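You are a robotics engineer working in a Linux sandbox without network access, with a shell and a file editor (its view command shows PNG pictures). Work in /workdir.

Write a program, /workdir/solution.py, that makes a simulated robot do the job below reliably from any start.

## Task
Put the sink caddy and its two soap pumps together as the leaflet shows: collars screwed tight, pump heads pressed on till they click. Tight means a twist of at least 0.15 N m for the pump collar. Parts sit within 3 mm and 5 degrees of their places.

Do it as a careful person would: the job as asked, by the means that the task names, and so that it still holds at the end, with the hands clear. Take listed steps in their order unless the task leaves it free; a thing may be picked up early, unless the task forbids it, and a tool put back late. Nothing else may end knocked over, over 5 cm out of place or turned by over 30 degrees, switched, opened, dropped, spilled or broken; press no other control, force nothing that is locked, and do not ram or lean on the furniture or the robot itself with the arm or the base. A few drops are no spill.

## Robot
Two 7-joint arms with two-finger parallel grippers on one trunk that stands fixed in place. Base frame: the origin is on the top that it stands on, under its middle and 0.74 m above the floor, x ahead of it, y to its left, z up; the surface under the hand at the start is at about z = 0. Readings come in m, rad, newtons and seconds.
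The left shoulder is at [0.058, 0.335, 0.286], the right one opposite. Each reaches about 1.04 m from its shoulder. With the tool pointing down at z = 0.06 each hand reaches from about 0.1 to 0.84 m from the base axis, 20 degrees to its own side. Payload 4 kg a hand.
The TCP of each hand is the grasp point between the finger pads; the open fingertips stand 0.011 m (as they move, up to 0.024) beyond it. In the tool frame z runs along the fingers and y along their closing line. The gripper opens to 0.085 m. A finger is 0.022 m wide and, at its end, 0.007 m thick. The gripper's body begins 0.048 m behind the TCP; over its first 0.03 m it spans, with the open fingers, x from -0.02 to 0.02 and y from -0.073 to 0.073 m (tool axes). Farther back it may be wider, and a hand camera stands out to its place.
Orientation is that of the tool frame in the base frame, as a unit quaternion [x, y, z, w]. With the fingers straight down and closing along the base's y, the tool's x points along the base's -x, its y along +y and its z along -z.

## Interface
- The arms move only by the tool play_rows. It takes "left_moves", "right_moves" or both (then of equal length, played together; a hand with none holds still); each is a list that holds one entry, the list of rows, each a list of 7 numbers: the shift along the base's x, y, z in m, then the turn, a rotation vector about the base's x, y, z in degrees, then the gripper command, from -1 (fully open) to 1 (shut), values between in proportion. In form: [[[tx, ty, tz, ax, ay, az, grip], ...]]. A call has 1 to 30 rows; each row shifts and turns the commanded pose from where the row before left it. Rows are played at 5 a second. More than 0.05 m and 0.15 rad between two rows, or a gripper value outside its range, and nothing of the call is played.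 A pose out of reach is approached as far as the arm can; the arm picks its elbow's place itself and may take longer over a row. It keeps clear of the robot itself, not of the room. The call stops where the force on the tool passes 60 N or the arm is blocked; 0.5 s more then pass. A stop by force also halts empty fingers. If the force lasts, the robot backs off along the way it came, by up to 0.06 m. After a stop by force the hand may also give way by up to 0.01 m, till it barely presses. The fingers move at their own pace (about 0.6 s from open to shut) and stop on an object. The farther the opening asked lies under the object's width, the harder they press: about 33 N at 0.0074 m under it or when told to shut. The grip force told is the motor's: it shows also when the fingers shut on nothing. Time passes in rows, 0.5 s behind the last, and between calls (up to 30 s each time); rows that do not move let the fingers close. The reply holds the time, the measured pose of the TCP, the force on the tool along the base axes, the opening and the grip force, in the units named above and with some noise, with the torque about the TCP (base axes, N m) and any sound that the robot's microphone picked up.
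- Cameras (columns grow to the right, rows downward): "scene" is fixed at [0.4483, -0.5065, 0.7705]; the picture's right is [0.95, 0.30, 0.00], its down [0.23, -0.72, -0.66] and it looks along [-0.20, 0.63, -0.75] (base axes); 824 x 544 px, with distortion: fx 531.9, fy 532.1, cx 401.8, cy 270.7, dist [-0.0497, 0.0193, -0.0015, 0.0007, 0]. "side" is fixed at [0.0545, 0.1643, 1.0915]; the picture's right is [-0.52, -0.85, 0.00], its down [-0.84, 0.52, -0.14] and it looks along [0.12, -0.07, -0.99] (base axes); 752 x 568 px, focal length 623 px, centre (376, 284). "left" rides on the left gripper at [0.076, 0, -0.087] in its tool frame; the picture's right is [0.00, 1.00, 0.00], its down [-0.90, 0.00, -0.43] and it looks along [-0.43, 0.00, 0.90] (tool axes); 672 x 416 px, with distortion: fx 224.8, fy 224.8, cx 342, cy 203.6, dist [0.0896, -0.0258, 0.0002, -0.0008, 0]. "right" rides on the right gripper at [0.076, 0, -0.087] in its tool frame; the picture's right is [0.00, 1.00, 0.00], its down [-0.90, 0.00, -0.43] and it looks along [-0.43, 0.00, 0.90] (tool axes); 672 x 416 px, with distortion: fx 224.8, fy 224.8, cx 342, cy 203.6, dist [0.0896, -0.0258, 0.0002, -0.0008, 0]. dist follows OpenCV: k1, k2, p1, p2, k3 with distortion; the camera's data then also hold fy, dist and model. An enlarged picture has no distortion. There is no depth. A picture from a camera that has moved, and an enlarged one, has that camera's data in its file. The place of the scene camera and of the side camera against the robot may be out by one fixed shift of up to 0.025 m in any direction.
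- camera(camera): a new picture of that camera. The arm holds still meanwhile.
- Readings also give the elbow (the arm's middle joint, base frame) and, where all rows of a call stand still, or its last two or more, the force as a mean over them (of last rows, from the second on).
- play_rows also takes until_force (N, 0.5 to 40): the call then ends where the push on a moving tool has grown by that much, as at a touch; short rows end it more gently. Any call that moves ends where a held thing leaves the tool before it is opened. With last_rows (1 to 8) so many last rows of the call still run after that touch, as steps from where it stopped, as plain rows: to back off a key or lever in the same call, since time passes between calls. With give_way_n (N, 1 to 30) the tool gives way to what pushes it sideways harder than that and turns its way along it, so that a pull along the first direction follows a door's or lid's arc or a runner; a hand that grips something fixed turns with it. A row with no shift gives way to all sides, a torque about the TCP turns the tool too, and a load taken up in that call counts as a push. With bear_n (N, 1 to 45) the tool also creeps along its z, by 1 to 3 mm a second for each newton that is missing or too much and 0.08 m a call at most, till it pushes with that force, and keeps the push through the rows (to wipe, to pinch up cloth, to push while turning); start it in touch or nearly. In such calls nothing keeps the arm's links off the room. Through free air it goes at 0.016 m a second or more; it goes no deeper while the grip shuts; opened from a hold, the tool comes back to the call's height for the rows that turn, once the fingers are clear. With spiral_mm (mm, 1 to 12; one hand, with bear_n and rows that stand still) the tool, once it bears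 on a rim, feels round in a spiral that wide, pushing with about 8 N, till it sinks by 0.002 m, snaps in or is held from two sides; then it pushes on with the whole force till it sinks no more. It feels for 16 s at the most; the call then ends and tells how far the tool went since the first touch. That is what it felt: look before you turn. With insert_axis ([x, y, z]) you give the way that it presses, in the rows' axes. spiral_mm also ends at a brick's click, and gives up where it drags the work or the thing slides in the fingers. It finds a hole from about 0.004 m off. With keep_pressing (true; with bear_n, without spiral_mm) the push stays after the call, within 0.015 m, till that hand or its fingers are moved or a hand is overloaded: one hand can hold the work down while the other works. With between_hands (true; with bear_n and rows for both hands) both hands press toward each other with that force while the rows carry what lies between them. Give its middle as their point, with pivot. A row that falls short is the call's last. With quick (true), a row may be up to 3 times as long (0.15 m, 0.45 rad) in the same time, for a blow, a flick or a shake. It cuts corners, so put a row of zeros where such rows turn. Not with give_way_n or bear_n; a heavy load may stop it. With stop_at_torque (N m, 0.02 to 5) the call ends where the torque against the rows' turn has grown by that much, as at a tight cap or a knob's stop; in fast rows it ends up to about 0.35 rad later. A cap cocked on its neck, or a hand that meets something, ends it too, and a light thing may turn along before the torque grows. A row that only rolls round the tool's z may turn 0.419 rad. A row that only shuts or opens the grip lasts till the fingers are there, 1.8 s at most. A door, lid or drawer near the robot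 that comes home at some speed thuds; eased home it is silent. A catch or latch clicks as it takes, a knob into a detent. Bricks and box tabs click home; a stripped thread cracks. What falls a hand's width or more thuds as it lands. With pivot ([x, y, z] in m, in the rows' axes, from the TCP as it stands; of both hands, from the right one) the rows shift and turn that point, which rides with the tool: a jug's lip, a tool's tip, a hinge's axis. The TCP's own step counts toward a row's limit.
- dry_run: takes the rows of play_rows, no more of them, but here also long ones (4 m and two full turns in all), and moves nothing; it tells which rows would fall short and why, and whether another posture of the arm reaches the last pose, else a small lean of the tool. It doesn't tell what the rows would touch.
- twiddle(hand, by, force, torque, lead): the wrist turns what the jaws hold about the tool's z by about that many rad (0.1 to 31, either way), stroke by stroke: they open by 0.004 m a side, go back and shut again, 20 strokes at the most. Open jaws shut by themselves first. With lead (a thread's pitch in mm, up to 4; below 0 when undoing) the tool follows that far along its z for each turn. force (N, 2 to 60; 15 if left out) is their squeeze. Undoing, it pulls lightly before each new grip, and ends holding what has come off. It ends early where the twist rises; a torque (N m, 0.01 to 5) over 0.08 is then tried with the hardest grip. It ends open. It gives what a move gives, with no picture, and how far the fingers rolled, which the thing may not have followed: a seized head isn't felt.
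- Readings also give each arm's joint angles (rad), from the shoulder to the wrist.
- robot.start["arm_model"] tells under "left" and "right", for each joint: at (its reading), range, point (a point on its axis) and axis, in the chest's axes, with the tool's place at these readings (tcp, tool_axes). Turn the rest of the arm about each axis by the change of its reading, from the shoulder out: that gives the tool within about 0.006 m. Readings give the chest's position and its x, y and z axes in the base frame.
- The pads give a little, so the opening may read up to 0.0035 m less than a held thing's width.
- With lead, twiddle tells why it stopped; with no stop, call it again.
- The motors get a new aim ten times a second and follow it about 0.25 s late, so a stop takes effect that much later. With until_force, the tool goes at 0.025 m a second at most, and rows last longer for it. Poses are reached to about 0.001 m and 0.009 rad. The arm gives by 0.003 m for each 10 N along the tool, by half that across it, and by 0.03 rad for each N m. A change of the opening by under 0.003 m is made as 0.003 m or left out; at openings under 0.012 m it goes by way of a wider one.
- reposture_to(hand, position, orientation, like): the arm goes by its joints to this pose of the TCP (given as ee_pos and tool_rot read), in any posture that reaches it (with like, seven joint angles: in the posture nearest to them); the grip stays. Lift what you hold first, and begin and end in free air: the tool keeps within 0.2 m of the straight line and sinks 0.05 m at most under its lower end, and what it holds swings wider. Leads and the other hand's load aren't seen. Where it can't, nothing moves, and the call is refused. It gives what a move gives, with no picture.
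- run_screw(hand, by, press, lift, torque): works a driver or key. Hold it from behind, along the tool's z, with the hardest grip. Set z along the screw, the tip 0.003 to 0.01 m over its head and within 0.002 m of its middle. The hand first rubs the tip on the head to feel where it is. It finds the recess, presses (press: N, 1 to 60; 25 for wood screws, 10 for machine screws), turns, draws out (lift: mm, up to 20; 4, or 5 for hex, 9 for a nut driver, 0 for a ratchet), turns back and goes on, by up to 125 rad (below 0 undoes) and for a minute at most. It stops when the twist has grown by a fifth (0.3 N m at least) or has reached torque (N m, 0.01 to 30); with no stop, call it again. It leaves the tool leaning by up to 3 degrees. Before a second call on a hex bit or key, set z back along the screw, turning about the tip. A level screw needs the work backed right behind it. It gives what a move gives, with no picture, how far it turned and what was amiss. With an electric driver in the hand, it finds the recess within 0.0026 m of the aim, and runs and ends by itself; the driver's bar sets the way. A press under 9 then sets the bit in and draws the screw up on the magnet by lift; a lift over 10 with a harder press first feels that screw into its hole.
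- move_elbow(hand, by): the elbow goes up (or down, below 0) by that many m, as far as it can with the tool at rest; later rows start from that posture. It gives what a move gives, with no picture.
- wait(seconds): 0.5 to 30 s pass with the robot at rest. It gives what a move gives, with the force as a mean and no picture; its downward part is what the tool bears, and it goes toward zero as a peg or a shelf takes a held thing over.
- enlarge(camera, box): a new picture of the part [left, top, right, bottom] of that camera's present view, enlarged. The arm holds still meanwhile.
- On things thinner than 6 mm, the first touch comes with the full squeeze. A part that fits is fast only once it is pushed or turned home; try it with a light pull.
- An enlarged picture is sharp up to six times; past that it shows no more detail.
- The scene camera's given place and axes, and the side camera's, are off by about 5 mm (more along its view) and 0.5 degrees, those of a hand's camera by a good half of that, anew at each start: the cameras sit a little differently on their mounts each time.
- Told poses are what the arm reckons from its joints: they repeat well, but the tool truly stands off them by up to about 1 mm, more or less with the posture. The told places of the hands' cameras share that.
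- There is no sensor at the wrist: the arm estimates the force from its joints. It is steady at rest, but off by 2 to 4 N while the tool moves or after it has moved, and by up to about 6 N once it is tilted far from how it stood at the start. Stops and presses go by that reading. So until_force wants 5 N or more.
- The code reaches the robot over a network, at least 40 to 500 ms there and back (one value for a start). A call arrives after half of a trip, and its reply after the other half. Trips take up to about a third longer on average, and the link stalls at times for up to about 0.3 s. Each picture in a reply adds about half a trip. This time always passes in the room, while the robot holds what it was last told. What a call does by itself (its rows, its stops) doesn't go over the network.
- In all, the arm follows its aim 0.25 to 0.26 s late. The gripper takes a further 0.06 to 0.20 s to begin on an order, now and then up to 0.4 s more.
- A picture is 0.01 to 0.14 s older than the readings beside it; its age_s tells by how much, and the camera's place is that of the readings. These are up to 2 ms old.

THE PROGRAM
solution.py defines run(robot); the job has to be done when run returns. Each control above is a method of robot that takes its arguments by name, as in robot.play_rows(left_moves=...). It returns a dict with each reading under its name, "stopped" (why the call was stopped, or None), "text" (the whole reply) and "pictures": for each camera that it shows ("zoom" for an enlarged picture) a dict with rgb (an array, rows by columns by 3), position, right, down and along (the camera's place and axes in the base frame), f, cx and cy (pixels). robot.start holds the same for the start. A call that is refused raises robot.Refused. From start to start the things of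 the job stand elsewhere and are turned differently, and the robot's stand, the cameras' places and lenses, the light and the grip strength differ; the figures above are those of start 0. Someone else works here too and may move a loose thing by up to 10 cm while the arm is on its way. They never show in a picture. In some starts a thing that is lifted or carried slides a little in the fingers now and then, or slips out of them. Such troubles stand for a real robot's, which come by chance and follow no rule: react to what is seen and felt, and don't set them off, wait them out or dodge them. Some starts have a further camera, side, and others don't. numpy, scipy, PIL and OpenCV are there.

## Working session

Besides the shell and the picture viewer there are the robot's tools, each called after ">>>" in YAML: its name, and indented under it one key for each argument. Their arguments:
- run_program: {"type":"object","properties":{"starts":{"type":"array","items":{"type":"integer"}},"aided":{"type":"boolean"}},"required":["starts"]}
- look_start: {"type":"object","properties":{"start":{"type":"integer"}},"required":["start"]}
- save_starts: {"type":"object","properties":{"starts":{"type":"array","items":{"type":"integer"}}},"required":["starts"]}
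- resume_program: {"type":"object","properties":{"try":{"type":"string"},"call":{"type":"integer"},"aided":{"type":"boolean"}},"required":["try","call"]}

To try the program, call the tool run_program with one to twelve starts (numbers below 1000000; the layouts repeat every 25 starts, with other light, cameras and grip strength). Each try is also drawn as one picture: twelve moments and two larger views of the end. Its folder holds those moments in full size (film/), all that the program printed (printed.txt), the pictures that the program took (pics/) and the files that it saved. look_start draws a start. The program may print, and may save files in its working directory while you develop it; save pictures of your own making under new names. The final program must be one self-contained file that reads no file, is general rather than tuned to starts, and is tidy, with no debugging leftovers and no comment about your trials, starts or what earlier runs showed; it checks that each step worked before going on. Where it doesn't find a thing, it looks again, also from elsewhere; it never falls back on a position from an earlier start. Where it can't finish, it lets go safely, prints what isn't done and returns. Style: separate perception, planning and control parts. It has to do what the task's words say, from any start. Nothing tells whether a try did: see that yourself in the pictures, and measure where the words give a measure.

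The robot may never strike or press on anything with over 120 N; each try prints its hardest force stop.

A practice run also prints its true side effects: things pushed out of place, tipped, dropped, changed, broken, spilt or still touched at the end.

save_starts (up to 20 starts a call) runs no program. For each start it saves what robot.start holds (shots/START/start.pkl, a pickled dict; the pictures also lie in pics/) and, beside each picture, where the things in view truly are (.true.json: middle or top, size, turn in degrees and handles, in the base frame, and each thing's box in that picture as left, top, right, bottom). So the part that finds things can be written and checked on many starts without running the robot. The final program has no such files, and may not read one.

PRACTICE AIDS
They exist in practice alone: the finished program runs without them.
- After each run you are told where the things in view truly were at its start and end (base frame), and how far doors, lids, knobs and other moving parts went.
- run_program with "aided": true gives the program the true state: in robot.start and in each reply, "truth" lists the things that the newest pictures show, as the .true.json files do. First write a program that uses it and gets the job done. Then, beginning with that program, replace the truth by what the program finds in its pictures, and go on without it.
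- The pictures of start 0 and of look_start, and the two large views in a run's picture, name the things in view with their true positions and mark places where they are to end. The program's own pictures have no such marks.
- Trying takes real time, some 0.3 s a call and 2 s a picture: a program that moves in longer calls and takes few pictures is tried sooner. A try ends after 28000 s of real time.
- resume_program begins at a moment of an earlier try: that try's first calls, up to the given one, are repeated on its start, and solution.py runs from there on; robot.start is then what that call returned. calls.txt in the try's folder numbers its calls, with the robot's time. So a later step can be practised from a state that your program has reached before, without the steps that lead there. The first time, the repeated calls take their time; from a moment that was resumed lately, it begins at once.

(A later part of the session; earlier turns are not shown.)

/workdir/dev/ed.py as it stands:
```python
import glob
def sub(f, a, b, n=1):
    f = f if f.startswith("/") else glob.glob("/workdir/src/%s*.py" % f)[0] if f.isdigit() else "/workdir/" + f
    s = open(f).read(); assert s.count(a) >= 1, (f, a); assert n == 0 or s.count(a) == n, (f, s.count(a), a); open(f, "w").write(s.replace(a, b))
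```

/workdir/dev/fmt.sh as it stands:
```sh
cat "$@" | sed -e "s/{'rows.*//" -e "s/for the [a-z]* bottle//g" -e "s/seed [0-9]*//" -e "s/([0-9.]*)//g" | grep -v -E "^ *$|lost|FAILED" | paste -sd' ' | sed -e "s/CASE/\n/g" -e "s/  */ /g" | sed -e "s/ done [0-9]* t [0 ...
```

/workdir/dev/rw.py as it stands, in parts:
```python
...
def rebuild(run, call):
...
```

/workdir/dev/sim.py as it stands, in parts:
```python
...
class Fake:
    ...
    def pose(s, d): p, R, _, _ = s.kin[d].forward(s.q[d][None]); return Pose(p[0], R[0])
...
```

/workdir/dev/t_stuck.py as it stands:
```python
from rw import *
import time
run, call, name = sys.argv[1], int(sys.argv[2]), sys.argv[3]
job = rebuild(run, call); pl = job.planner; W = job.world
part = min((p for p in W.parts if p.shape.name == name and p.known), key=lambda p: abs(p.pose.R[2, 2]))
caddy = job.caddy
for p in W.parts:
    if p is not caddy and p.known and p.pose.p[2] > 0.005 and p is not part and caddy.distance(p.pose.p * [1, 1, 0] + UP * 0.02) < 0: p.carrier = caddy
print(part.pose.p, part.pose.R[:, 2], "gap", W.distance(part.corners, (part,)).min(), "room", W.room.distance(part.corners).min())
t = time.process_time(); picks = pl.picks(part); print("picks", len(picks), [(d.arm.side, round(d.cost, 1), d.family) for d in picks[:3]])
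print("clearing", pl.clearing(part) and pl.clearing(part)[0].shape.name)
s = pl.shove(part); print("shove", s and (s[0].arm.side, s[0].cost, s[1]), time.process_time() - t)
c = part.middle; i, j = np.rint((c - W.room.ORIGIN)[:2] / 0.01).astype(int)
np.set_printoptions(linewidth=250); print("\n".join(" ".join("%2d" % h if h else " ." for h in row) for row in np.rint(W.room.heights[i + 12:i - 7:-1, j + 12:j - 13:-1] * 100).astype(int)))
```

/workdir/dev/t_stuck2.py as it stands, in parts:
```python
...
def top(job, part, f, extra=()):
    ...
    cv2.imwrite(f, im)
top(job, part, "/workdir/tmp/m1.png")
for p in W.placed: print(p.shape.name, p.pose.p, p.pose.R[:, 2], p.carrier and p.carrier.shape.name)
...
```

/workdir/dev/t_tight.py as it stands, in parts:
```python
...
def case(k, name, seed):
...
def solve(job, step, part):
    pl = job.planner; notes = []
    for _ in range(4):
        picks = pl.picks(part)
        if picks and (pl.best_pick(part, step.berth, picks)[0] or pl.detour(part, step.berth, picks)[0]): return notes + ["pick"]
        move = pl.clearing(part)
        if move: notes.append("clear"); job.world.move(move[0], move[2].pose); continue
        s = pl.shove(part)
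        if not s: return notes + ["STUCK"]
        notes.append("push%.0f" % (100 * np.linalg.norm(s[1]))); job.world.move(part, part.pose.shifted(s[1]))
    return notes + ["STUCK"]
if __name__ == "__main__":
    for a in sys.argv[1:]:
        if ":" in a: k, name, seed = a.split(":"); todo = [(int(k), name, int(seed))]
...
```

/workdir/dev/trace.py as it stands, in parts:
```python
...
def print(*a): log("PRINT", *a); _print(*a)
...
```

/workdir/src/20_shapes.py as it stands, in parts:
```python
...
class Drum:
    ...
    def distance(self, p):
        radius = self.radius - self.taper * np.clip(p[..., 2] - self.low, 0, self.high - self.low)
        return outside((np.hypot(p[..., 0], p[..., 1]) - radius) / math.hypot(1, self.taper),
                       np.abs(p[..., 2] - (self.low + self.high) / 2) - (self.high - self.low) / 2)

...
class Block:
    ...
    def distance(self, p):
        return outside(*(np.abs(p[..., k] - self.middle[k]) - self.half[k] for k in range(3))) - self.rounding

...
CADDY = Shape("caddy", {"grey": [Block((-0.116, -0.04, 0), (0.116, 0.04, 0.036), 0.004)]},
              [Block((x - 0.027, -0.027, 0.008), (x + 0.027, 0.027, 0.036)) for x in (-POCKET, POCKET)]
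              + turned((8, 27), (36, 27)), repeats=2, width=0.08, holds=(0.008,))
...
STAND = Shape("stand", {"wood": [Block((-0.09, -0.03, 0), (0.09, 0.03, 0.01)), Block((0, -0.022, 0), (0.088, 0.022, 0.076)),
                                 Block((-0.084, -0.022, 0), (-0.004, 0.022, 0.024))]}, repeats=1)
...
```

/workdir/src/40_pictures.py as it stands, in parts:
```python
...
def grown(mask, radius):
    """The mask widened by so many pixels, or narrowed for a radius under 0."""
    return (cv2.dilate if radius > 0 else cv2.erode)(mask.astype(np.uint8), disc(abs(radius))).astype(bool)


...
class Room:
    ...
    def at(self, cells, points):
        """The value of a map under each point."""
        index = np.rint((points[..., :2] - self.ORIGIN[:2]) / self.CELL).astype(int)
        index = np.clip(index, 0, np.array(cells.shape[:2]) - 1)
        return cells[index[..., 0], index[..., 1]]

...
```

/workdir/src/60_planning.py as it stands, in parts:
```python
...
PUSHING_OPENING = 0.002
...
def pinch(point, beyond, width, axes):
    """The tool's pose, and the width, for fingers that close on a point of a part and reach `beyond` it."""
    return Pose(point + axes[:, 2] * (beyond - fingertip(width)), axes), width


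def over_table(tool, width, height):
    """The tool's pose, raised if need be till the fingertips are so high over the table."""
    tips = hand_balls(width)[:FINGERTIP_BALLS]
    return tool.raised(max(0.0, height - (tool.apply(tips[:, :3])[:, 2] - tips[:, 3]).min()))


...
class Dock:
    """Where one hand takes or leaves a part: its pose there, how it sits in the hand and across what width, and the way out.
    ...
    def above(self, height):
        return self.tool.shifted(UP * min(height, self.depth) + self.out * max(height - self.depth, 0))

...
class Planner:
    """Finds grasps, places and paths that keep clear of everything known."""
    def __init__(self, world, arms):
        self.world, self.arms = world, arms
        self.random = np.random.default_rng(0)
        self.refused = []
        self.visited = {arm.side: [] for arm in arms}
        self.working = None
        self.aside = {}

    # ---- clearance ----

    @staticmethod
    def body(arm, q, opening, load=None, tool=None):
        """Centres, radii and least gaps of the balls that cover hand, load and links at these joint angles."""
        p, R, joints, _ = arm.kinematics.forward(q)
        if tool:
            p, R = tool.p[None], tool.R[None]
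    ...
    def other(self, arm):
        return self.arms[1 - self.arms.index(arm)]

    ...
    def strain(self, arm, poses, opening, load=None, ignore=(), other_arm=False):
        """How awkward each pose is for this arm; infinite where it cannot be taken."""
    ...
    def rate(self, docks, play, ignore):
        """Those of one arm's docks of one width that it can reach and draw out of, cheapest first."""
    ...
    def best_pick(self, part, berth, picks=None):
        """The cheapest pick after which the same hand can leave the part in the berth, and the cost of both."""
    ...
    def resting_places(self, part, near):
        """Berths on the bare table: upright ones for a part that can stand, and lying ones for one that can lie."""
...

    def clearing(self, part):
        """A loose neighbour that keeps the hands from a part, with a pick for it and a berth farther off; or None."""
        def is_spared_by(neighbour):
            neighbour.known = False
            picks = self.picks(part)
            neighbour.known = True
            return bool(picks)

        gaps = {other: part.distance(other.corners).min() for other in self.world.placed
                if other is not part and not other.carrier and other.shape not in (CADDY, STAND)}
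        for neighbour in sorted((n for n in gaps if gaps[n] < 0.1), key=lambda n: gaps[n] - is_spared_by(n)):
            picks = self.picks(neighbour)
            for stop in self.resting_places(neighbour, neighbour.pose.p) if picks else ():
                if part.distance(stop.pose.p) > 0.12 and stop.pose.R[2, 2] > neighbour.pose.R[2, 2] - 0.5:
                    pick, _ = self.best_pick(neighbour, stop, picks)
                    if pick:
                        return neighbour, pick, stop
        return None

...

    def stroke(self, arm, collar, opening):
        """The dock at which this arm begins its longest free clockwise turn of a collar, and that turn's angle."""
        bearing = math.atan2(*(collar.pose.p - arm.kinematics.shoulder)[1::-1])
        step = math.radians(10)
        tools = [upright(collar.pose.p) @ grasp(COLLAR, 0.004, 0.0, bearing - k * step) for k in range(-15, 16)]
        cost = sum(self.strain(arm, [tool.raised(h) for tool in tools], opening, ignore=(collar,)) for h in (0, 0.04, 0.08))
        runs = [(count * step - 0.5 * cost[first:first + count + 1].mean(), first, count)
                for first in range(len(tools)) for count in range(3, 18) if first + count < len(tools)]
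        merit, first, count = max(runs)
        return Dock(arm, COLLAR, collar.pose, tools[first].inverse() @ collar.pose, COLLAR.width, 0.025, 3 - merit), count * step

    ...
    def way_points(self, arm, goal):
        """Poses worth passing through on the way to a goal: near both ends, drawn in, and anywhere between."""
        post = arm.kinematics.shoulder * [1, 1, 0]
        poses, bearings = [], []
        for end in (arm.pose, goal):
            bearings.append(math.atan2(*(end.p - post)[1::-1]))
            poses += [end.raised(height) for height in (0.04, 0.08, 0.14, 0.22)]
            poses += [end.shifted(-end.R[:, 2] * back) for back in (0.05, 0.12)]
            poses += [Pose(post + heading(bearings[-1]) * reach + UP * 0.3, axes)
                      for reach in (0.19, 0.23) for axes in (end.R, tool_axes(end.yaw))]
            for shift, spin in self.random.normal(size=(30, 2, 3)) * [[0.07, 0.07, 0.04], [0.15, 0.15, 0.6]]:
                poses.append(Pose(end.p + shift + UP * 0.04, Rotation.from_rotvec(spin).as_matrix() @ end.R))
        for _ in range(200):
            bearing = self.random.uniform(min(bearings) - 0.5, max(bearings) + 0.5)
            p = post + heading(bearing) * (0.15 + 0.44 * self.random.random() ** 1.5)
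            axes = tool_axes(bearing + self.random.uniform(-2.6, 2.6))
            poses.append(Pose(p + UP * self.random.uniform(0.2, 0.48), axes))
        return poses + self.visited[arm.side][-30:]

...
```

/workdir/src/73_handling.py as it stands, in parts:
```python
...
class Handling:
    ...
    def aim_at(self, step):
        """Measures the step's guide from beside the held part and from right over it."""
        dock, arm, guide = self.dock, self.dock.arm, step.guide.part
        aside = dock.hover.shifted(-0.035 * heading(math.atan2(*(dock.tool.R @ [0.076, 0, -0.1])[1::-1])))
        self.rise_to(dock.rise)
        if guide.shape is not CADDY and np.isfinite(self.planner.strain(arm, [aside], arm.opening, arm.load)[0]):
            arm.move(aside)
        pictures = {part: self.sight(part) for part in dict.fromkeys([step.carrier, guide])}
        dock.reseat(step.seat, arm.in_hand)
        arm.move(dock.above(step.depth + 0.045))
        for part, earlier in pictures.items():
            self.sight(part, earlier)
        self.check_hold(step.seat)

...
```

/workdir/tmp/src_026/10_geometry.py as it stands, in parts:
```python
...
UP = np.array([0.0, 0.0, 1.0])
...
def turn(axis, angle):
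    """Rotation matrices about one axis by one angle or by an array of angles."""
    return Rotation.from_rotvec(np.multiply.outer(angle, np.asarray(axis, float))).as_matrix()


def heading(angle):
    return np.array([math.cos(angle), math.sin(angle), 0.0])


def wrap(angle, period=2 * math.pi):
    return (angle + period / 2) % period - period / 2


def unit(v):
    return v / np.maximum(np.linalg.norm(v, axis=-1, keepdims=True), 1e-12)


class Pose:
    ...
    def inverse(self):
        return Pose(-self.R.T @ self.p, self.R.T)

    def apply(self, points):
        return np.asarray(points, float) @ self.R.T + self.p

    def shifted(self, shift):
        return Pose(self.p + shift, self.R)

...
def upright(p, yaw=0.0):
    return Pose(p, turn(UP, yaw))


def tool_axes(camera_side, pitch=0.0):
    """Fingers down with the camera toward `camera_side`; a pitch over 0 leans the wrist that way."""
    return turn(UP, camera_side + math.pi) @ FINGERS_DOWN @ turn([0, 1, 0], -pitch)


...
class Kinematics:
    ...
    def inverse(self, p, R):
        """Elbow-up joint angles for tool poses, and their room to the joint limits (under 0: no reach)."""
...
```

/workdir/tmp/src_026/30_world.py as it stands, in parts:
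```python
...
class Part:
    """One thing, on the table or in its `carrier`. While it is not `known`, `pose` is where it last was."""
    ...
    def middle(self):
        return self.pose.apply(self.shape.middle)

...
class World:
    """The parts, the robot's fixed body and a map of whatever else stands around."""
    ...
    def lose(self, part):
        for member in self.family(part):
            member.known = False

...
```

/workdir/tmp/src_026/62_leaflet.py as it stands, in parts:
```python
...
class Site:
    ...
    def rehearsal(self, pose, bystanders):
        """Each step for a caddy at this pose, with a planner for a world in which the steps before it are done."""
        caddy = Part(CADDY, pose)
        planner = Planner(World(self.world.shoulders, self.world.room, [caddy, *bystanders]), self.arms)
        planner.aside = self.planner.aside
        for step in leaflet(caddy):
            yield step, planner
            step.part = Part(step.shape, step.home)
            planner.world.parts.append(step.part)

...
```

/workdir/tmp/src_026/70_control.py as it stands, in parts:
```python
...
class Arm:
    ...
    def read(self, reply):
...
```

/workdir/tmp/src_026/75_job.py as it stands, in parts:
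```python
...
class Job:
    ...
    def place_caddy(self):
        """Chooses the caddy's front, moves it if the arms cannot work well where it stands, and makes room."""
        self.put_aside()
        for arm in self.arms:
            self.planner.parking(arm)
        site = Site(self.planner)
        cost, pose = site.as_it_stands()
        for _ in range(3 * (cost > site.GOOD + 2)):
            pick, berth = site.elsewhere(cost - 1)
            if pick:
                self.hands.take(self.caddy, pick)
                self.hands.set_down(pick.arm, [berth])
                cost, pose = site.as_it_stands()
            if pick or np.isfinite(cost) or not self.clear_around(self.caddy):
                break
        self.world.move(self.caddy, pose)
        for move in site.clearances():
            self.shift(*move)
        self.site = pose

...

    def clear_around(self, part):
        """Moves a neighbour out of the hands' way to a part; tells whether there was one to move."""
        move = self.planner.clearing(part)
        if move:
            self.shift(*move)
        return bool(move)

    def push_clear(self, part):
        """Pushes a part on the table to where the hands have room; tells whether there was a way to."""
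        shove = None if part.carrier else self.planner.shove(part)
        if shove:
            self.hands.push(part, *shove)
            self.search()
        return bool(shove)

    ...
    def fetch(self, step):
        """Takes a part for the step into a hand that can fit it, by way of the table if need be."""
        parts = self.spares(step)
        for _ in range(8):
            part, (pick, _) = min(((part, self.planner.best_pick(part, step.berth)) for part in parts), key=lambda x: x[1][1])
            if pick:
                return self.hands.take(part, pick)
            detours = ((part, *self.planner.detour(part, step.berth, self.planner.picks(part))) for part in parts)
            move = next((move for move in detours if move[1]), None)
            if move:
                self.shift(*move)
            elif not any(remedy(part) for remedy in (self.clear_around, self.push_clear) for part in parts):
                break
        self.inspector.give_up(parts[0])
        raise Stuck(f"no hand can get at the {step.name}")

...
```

```bash
cd /workdir/dev; export OMP_NUM_THREADS=1; python3 - <<'E'
from ed import sub
import re
s = open("/workdir/src/60_planning.py").read()
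a, b = s.index("    def clearing(self, part):"), s.index("    def stroke(self")
new = '''    def clearing(self, part, anyway=False):
        """A loose neighbour that keeps the hands from a part, with a pick for it and a berth farther off; or None.

        With `anyway` it may be any neighbour, even though the hands would still have too little room."""
        def is_spared_by(*neighbours):
            world = World(self.world.shoulders, self.world.room, [p for p in self.world.parts if p not in neighbours])
            return bool(self.in_world(world).picks(part))

        gaps = {other: part.distance(other.corners).min() for other in self.world.placed
                if other is not part and not other.carrier and other.shape not in (CADDY, STAND)}
        near = [other for other in gaps if gaps[other] < 0.1]
        for neighbour in sorted(near, key=lambda n: gaps[n] - is_spared_by(n)) if anyway or is_spared_by(*near) else ():
            picks = self.picks(neighbour)
            for stop in self.resting_places(neighbour, neighbour.pose.p) if picks else ():
                if part.distance(stop.pose.p) > 0.14 and stop.pose.R[2, 2] > neighbour.pose.R[2, 2] - 0.5:
                    pick, _ = self.best_pick(neighbour, stop, picks)
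                    if pick:
                        return neighbour, pick, stop
        return None

    def pushing_docks(self, arm, part, way):
        """The docks at which an arm's shut fingers stand right behind a part and can push it along this way."""
        back = np.arange(0, 0.1, 0.002)[:, None] * -unit(way)
        rear = upright((part.middle + back[part.distance(part.middle + back) < 0.004][-1]) * [1, 1, 0], bearing_of(way))
        leans = [np.eye(3), *(turn(heading(k * math.pi / 4), lean) for k in range(8) for lean in (0.15, 0.3, 0.55, 0.8))]
        docks = []
        for lean, side in itertools.product(leans, np.arange(12) * math.pi / 6):
            tool = over_table(pinch(0 * UP, 0, 0, lean @ tool_axes(side))[0], PUSHING_OPENING, 0.0025)
            for gap, aside in itertools.product((0.008, 0.014), (0.0, 0.007, -0.007)):
                in_hand = (rear @ tool.shifted([-gap, aside, 0])).inverse() @ part.pose
                docks.append(Dock(arm, part.shape, part.pose, in_hand, PUSHING_OPENING, 0.01, 100 * abs(aside)))
        docks = self.rate(docks, 0.0, ())
        path = [*np.outer(np.linspace(0, 1, 2 + int(np.linalg.norm(way) / 0.02))[1:], way)]
        for shift, height in [*zip(path, itertools.repeat(0)), (way, 0.04), (way, 0.12)]:
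            poses = [dock.above(height).shifted(shift) for dock in docks]
            costs = self.strain(arm, poses, PUSHING_OPENING, ignore=(part,)) if docks else ()
            docks = [dock for dock, cost in zip(docks, costs) if np.isfinite(cost)]
        return docks

    def shove(self, part):
        """A dock and a way for pushing a part that no hand can take to where one can; or None."""
        inland, options = grown(self.world.room.hull, -8), []
        gap = min(self.world.distance(part.corners, (part,)).min(), 0.003) - 0.005
        self.world.lose(part)
        for bearing in bearing_of(part.pose.R[:, 2]) + np.arange(16) * math.pi / 8:
            for length in (0.04, 0.07, 0.11, 0.16, 0.22):
                way = length * heading(bearing)
                swept = part.corners + np.linspace(0, 1, 20)[:, None, None] * way
                if not self.world.room.at(inland, part.middle + way) or self.world.distance(swept).min() < gap:
                    break
                picks = self.picks(Part(part.shape, part.pose.shifted(way)))
                if picks:
                    options.append((picks[0].cost + 20 * length, way))
                    break
        self.world.move(part, part.pose)
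        for _, way in sorted(options, key=lambda option: option[0]):
            docks = [dock for arm in self.arms for dock in self.pushing_docks(arm, part, way)]
            if docks:
                return min(docks, key=lambda dock: dock.cost), way
        return None

'''
open("/workdir/src/60_planning.py", "w").write(s[:a] + new + s[b:])
sub("60", '''        self.aside = {}

''', '''        self.aside = {}

    def in_world(self, world):
        """A planner like this one for an imagined world."""
        planner = Planner(world, self.arms)
        planner.aside = self.aside
        return planner

''')
sub("62", '''        planner = Planner(World(self.world.shoulders, self.world.room, [caddy, *bystanders]), self.arms)
        planner.aside = self.planner.aside
''', '''        planner = self.planner.imagining([caddy, *bystanders])
''')
sub("60", '''    def in_world(self, world):
        """A planner like this one for an imagined world."""
        planner = Planner(world, self.arms)
''', '''    def imagining(self, parts):
        """A planner for the same room with other parts in it."""
        planner = Planner(World(self.world.shoulders, self.world.room, parts), self.arms)
''')
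sub("60", '''            world = World(self.world.shoulders, self.world.room, [p for p in self.world.parts if p not in neighbours])
            return bool(self.in_world(world).picks(part))
''', '''            return bool(self.imagining(other for other in self.world.parts if other not in neighbours).picks(part))
''')
sub("10", '''def wrap(angle''', '''def bearing_of(vector):
    return math.atan2(vector[1], vector[0])


def wrap(angle''')
sub("60", "bearing = math.atan2(*(collar.pose.p - arm.kinematics.shoulder)[1::-1])", "bearing = bearing_of(collar.pose.p - arm.kinematics.shoulder)")
sub("60", "bearings.append(math.atan2(*(end.p - post)[1::-1]))", "bearings.append(bearing_of(end.p - post))")
sub("73", "heading(math.atan2(*(dock.tool.R @ [0.076, 0, -0.1])[1::-1]))", "heading(bearing_of(dock.tool.R @ [0.076, 0, -0.1]))")
sub("75", '''    def clear_around(self, part):
        """Moves a neighbour out of the hands' way to a part; tells whether there was one to move."""
        move = self.planner.clearing(part)
''', '''    def clear_around(self, part, anyway=False):
        """Moves a neighbour out of the hands' way to a part; tells whether there was one to move."""
        move = self.planner.clearing(part, anyway)
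''')
sub("75", '''            elif not any(remedy(part) for remedy in (self.clear_around, self.push_clear) for part in parts):
''', '''            elif not any(self.clear_around(p) or self.push_clear(p) or self.clear_around(p, anyway=True) for p in parts):
''')
sub("75", "not self.clear_around(self.caddy)", "not self.clear_around(self.caddy, anyway=True)")
sub("dev/t_tight.py", '''        if not s: return notes + ["STUCK"]
''', '''        if not s:
            move = pl.clearing(part, True)
            if move: notes.append("anyway"); job.world.move(move[0], move[2].pose); continue
            return notes + ["STUCK"]
''')
E
python3 t_stuck.py 026_start81 1025 brush | head -4; python3 t_stuck.py 026_start86 115 "amber bottle" | head -4; python3 t_tight.py 0:barrel:1 0:plunger:1 2:brush:1 2:plunger:1 4:brush:1;  bash fmt.sh ../tmp/s2.txt | tail -4
```

```text
[ 0.23 -0.62  0.02] [ 1.    0.06 -0.04] gap 0.010615215258867126 room 0.18713641166687012
picks 0 []
clearing None
shove ('right', np.float64(2.9624870615350507), array([-0.11, -0.01,  0.  ])) 1.2442082490000002
[0.44 0.24 0.03] [0.05 1.   0.  ] gap 0.0030156678557395934 room 0.0070156678557395935
picks 0 []
clearing None
shove None 5.001373971
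0:barrel:1 stand [ 0.126 -0.088] STUCK 5s
0:plunger:1 caddy [0.423 0.087] push4 pick 6s
2:brush:1 caddy [ 0.166 -0.684] push4 pick 3s
2:plunger:1 caddy [ 0.171 -0.691] push4 pick 2s
4:brush:1 caddy [0.383 0.277] push7 pick 8s
 0 barrel rest 0 [ 0.28 -0.048] gap 0.071 OK 0 c13 barr:r-24 +barr:r60 
 1 barrel rest 0 [ 0.132 -0.706] gap 0.005 OK 1 c10 cadd:r-15 +cadd:r-15 barr:r6 +barr:r90 
 3 barrel rest 0 [ 0.149 -0.052] gap 0.014 OK 3 c15 barr:l9 +barr:l-75 
 5 barrel rest 0 [ 0.189 -0.049] gap 0.048 OK 5 c10 barr:l-6 +barr:l-90
```

```bash
cd /workdir/dev; export OMP_NUM_THREADS=1; cat > t_stuck3.py <<'E'
from rw import *
import t_tight
def why(job, part):
    pl, W = job.planner, job.world
    inland = grown(W.room.hull, -8); gap = min(W.distance(part.corners, (part,)).min(), 0.003) - 0.005; print("gap", gap, part.pose.p, part.pose.R[:, 2])
    for k, bearing in enumerate(bearing_of(part.pose.R[:, 2]) + np.arange(16) * math.pi / 8):
        row = []
        for length in (0.04, 0.07, 0.11, 0.16, 0.22):
            W.lose(part)
            way = length * heading(bearing); swept = part.corners + np.linspace(0, 1, 20)[:, None, None] * way
            if not W.room.at(inland, part.middle + way): row.append("edge"); W.move(part, part.pose); break
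            d = W.distance(swept).min()
            if d < gap: row.append("hit%.0f" % (1000 * d)); W.move(part, part.pose); break
            n = len(pl.picks(Part(part.shape, part.pose.shifted(way)))); W.move(part, part.pose)
            row.append("p%d/d%s" % (n, [len(pl.pushing_docks(arm, part, way)) for arm in job.arms]))
        print(k, *row)
if ":" in sys.argv[1]:
    k, name, seed = sys.argv[1].split(":"); job, step, part, by = t_tight.case(int(k), name, int(seed))
else:
    job = rebuild(sys.argv[1], int(sys.argv[2])); part = min((p for p in job.world.parts if p.shape.name == sys.argv[3] and p.known), key=lambda p: abs(p.pose.R[2, 2]))
src = open("t_stuck2.py").read(); exec(src[src.index("def top"):src.index("top(job, part, \"")])
top(job, part, "/workdir/tmp/m1.png")
why(job, part)
E
python3 t_stuck3.py 026_start86 115 "amber bottle" & python3 t_stuck3.py 0:barrel:1 > ../tmp/b.txt; wait; cat ../tmp/b.txt
```

```text
gap -0.002 [0.44 0.24 0.03] [0.05 1.   0.  ]
0 p0/d[80, 82] hit-3
1 p0/d[0, 0] p0/d[0, 0] p0/d[0, 0] p90/d[0, 0] p82/d[0, 0]
2 p5/d[0, 0] p62/d[0, 0] p105/d[0, 0] p14/d[0, 0] p32/d[0, 0]
3 p26/d[0, 0] p116/d[0, 0] p108/d[0, 0] hit-3
4 p26/d[0, 0] p120/d[0, 0] p109/d[0, 0] p56/d[0, 0] hit-20
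5 p16/d[0, 0] p122/d[0, 0] p113/d[0, 0] p76/d[0, 0] p66/d[0, 0]
6 p1/d[0, 0] p78/d[0, 0] p113/d[0, 0] p104/d[0, 0] p30/d[0, 0]
7 p0/d[0, 0] p0/d[0, 0] p60/d[0, 0] p108/d[0, 0] p68/d[0, 0]
8 hit-3
9 hit-9
10 hit-9
11 hit-9
12 hit-9
13 hit-9
14 hit-9
15 hit-9
gap -0.004265263028755936 [ 0.18 -0.1   0.  ] [-0.98  0.19  0.1 ]
0 p0/d[468, 420] p0/d[234, 196] hit-6
1 hit-5
2 hit-8
3 hit-11
4 hit-11
5 hit-11
6 hit-12
7 hit-5
8 p0/d[1, 0] p0/d[0, 0] p0/d[0, 0] p11/d[0, 0] p44/d[0, 0]
9 p0/d[0, 0] p26/d[0, 0] p45/d[0, 0] p51/d[0, 0] p46/d[0, 0]
10 p23/d[0, 0] p26/d[0, 0] p2/d[0, 0] p0/d[0, 0] hit-17
11 p18/d[0, 0] p16/d[0, 0] p4/d[0, 0] hit-18
12 p7/d[0, 0] p6/d[0, 0] p0/d[0, 0] hit-8
13 p4/d[0, 0] p2/d[0, 0] p0/d[0, 0] hit-8
14 p0/d[0, 0] hit-18
15 p0/d[0, 0] hit-20
```

```bash
cd /workdir/dev; export OMP_NUM_THREADS=1; python3 - <<'E'
from ed import sub
s = open("/workdir/src/60_planning.py").read()
a, b = s.index("        back = np.arange(0, 0.1, 0.002)"), s.index("        docks = self.rate(docks, 0.0, ())")
new = '''        frame, behind = upright(part.middle, bearing_of(way)), []
        for aside in (0.0, 0.007, -0.007, 0.018, -0.018):
            line = np.arange(-0.1, 0, 0.002)[:, None] * [1, 0, 0] + [0, aside, 0]
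            rear = line[part.distance(frame.apply(line)) < 0.004][:1] - UP * part.middle[2]
            behind += [point - [gap, 0, 0] for point in rear for gap in (0.008, 0.014)]
        leans = [np.eye(3), *(turn(heading(k * math.pi / 4), lean) for k in range(8) for lean in (0.15, 0.3, 0.55, 0.8))]
        docks = []
        for lean, side in itertools.product(leans, np.arange(12) * math.pi / 6):
            tool = over_table(pinch(0 * UP, 0, 0, lean @ tool_axes(side))[0], PUSHING_OPENING, 0.0025)
            docks += [Dock(arm, part.shape, part.pose, (frame @ tool.shifted(point)).inverse() @ part.pose,
                           PUSHING_OPENING, 0.01, 100 * abs(point[1])) for point in behind]
'''
open("/workdir/src/60_planning.py", "w").write(s[:a] + new + s[b:])
E
python3 t_stuck.py 026_start81 1025 brush | head -4; python3 t_stuck.py 026_start86 115 "amber bottle" | head -4; python3 t_stuck3.py 0:barrel:1 | head -12
```

```text
[ 0.23 -0.62  0.02] [ 1.    0.06 -0.04] gap 0.010615215258867126 room 0.18713641166687012
picks 0 []
clearing None
shove ('right', np.float64(2.9624870615350276), array([-0.11, -0.01,  0.  ])) 1.537058418
[0.44 0.24 0.03] [0.05 1.   0.  ] gap 0.0030156678557395934 room 0.0070156678557395935
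picks 0 []
clearing None
shove ('left', np.float64(4.958004382946731), array([-0.05,  0.15,  0.  ])) 6.975658362999999
gap -0.004265263028755936 [ 0.18 -0.1   0.  ] [-0.98  0.19  0.1 ]
0 p0/d[160, 140] p0/d[93, 72] hit-6
1 hit-5
2 hit-8
3 hit-11
4 hit-11
5 hit-11
6 hit-12
7 hit-5
8 p0/d[1, 0] p0/d[0, 0] p0/d[0, 0] p11/d[0, 0] p44/d[0, 0]
9 p0/d[3, 0] p26/d[0, 0] p45/d[0, 0] p51/d[0, 0] p46/d[0, 0]
10 p23/d[0, 0] p26/d[0, 0] p2/d[0, 0] p0/d[0, 0] hit-17
```

View /workdir/tmp/m1.png

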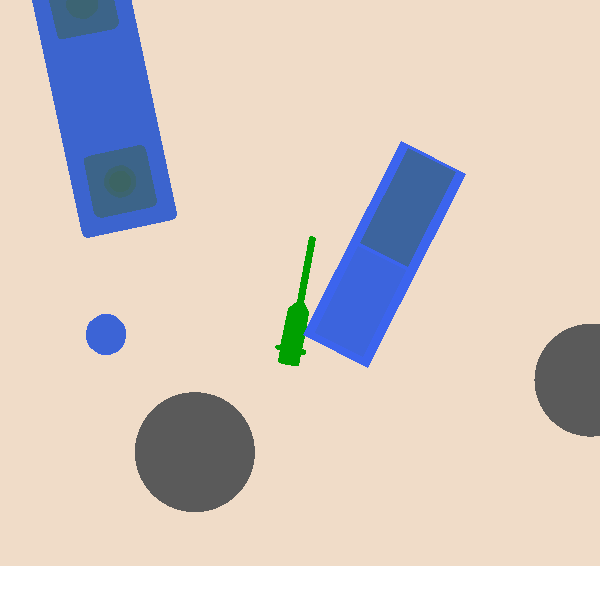

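```bash
cd /workdir/dev; export OMP_NUM_THREADS=1; (python3 t_tight.py 1 3 5 6 7 > ../tmp/tt2.txt 2>&1 &) ; (python3 t_tight.py 8 9 10 11 > ../tmp/tt3.txt 2>&1 &); sed -n '1,/^class Room/p' ../src/40_pictures.py
```

```text
# ======================================================================================
# Perception: pictures and the map of the room
# ======================================================================================

class Picture:
    """A picture with its camera, and a mask of the pixels that the robot itself hides."""

    def __init__(self, data):
        self.rgb = data["rgb"]
        self.size = np.array(self.rgb.shape[1::-1])
        axes = Rotation.from_matrix(np.array([data["right"], data["down"], data["along"]]).T).as_matrix()
        self.camera = Pose(data["position"], axes)
        self.focal = np.array([data["f"], data.get("fy", data["f"])])
        self.centre = np.array([data["cx"], data["cy"]]) - 0.5
        self.distortion = np.array(data.get("dist", [0.0] * 5))
        self.hidden = np.zeros(self.rgb.shape[:2], bool)

    def project(self, points, camera=None):
        """Pixel of each point; far outside the picture for points that the lens cannot see."""
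        camera = camera or self.camera
        local = (points - camera.p) @ camera.R
        depth = np.maximum(local[..., 2], 1e-3)
        x, y = local[..., 0] / depth, local[..., 1] / depth
        if not self.distortion.any():
            return np.where((local[..., 2] > 1e-3)[..., None], np.stack([x, y], -1) * self.focal + self.centre, -1e4)
        r2 = np.minimum(x * x + y * y, 4.0)
        k1, k2, p1, p2, k3 = self.distortion
        radial = 1 + r2 * (k1 + r2 * (k2 + r2 * k3))
        bent = np.stack([x * radial + 2 * p1 * x * y + p2 * (r2 + 2 * x * x),
                         y * radial + 2 * p2 * x * y + p1 * (r2 + 2 * y * y)], -1)
        return np.where((r2 < 3.2)[..., None], bent * self.focal + self.centre, -1e4)

    def on_plane(self, pixels, height=0.0):
        """Where the rays through these pixels meet a level plane."""
        lens = np.array([[self.focal[0], 0, self.centre[0]], [0, self.focal[1], self.centre[1]], [0, 0, 1]])
        flat = cv2.undistortPoints(np.array(pixels, float).reshape(-1, 1, 2), lens, self.distortion)[:, 0]
        rays = np.c_[flat, np.ones(len(flat))] @ self.camera.R.T
        return self.camera.p + rays * ((height - self.camera.p[2]) / np.minimum(rays[:, 2], -0.02))[:, None]

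    def pixels_per_metre(self, points):
        return self.focal[0] / np.maximum((points - self.camera.p) @ self.camera.R[:, 2], 0.02)

    def inside(self, pixels, border=1):
        return np.all((pixels >= border) & (pixels <= self.size - 1 - border), -1)

    def lookup(self, image, pixels):
        """The image's value at each pixel, and zero outside it."""
        x, y = np.moveaxis(np.clip(np.rint(pixels), 0, self.size - 1).astype(int), -1, 0)
        inside = self.inside(pixels, 0)
        return np.where(inside if image.ndim == 2 else inside[..., None], image[y, x], image.dtype.type(0))

    def covered_by(self, solids):
        """The pixels that these convex solids, each given by its corners, cover."""
        mask = np.zeros(self.hidden.shape, np.uint8)
        for corners in solids:
            pixels = self.project(corners)
            pixels = pixels[pixels[:, 0] > -9e3]
            if len(pixels) > 2:
                cv2.fillConvexPoly(mask, cv2.convexHull(np.rint(pixels).astype(np.int32)), 1)
        return mask.astype(bool)

    def silhouette(self, shape, pose, colours=None):
        """The pixels that a shape covers, or its pieces of some colours."""
        return self.covered_by([pose.apply(hull) for hull, colour in zip(shape.hulls, shape.colours)
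                                if colour in (colours or shape.colours)])

    def smooth(self):
        return cv2.GaussianBlur(self.rgb.astype(np.float32), (0, 0), 0.8)

    def blank(self):
        """The same view without its colours, which take up much memory."""
        view = copy.copy(self)
        view.rgb = view.smooth = None
        return view

    def colours(self, blur=0.8):
        """Log brightness, red against blue, and green against both."""
        red, green, blue = np.moveaxis(np.log(cv2.GaussianBlur(self.rgb.astype(np.float32), (0, 0), blur) + 4), -1, 0)
        return np.dstack([(red + green + blue) / 3, red - blue, green - (red + blue) / 2])


def disc(radius):
    return cv2.getStructuringElement(cv2.MORPH_ELLIPSE, (2 * radius + 1,) * 2)


def grown(mask, radius):
    """The mask widened by so many pixels, or narrowed for a radius under 0."""
    return (cv2.dilate if radius > 0 else cv2.erode)(mask.astype(np.uint8), disc(abs(radius))).astype(bool)


def large_patches(mask, least):
    _, labels, stats, _ = cv2.connectedComponentsWithStats(mask.astype(np.uint8), connectivity=4)
    return mask & (stats[:, cv2.CC_STAT_AREA] >= least)[labels]


def ramp(value, low, high):
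    """Goes from 0 at `low` to 1 at `high`."""
    return np.clip((value - low) / (high - low), 0, 1)


class Scan:
    """A wide picture sorted into the table's warm colour, the smooth and bare part of that, and the parts' colours.

    `usual` is the table's tone for this camera; where it is not given, the table has to fill much of the picture.
    """

    def __init__(self, picture, usual=None):
        self.picture = picture
        colours = picture.colours()
        brightness, warmth, greenness = np.moveaxis(colours, -1, 0)
        slopes = [cv2.Sobel(picture.colours(1.0), -1, k, 1 - k, scale=1 / 8) for k in (0, 1)]
        smooth = np.linalg.norm(np.dstack(slopes), axis=-1) * np.exp(np.minimum(brightness - 4.4, 0)) < 0.035
        tone, untinted = warmth + 0.2 * (brightness - 4.7), np.abs(greenness - 0.07) < 0.09
        counts, bins = np.histogram(tone[smooth & untinted & ~picture.hidden], np.arange(0.44, 1.0, 0.02))
        counts = ndimage.gaussian_filter1d(counts.astype(float), 1.5)
        peaks = (counts == ndimage.maximum_filter1d(counts, 7)) & (counts >= 0.3 * counts.max())
        self.usual = usual or bins[:-1][peaks][-1] + 0.01
        glaring = (picture.smooth[..., 0] > 244) & (warmth > 0.12) & (tone < self.usual + 0.22)
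        wooden = ((np.abs(tone - self.usual - 0.03) < 0.19) & untinted | glaring) & ~picture.hidden
        self.table = large_patches(grown(grown(wooden, -1), 1), 500)
        self.bare = self.table & grown(grown(large_patches(self.table & smooth, 300), 2), -2)
        lighter, warmer, _ = np.moveaxis(colours - self.table_around(colours), -1, 0)
        neutral = ramp(np.abs(warmth - 0.05), 0.35, 0.15) * ramp(np.abs(greenness), 0.12, 0.06)
        self.shades = {
            "amber": ramp(warmer, 0.12, 0.35),
            "green": ramp(greenness, 0.15, 0.25) * ramp(warmth, 0.7, 0.4),
            "grey": neutral,
            "white": neutral * ramp(lighter, -0.5, -0.2),
            "black": ramp(lighter, -0.15, -0.5) * ramp(warmer, 0.15, -0.05) * ramp(np.abs(greenness), 0.16, 0.1),
            "steel": ramp(warmer, -0.04, -0.16) * ramp(warmth, -0.4, -0.2) * ramp(greenness, 0.16, 0.1) * ramp(lighter, -1, -0.6),
            "mirror": np.maximum(neutral, 0.6 * ~self.bare * ramp(np.abs(warmer), 0.6, 0.4)),
            "wood": grown(grown(~smooth, 5), -4) * ramp(np.abs(warmer), 0.45, 0.3) * ramp(lighter, -1.1, -0.7)}

    def table_around(self, colours):
        """The colour of the bare table nearest to each pixel."""
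        weighted = cv2.resize(np.dstack([colours, np.ones(self.bare.shape)]) * self.bare[..., None], None,
                              fx=0.25, fy=0.25, interpolation=cv2.INTER_AREA)
        spread = sum(cv2.GaussianBlur(weighted, (0, 0), reach) / reach ** 3 for reach in (2, 6, 18))
        return cv2.resize(spread[..., :3] / (spread[..., 3:] + 1e-12), self.picture.size)

    def share(self, shade, points):
        """The mean of a map over the last axis of these points, leaving out those that cannot be seen."""
        pixels = self.picture.project(points)
        seen = self.picture.lookup(~self.picture.hidden, pixels)
        return np.sum(self.picture.lookup(shade, pixels) * seen, -1) / np.maximum(seen.sum(-1), 0.6 * seen.shape[-1])


class Room:
```

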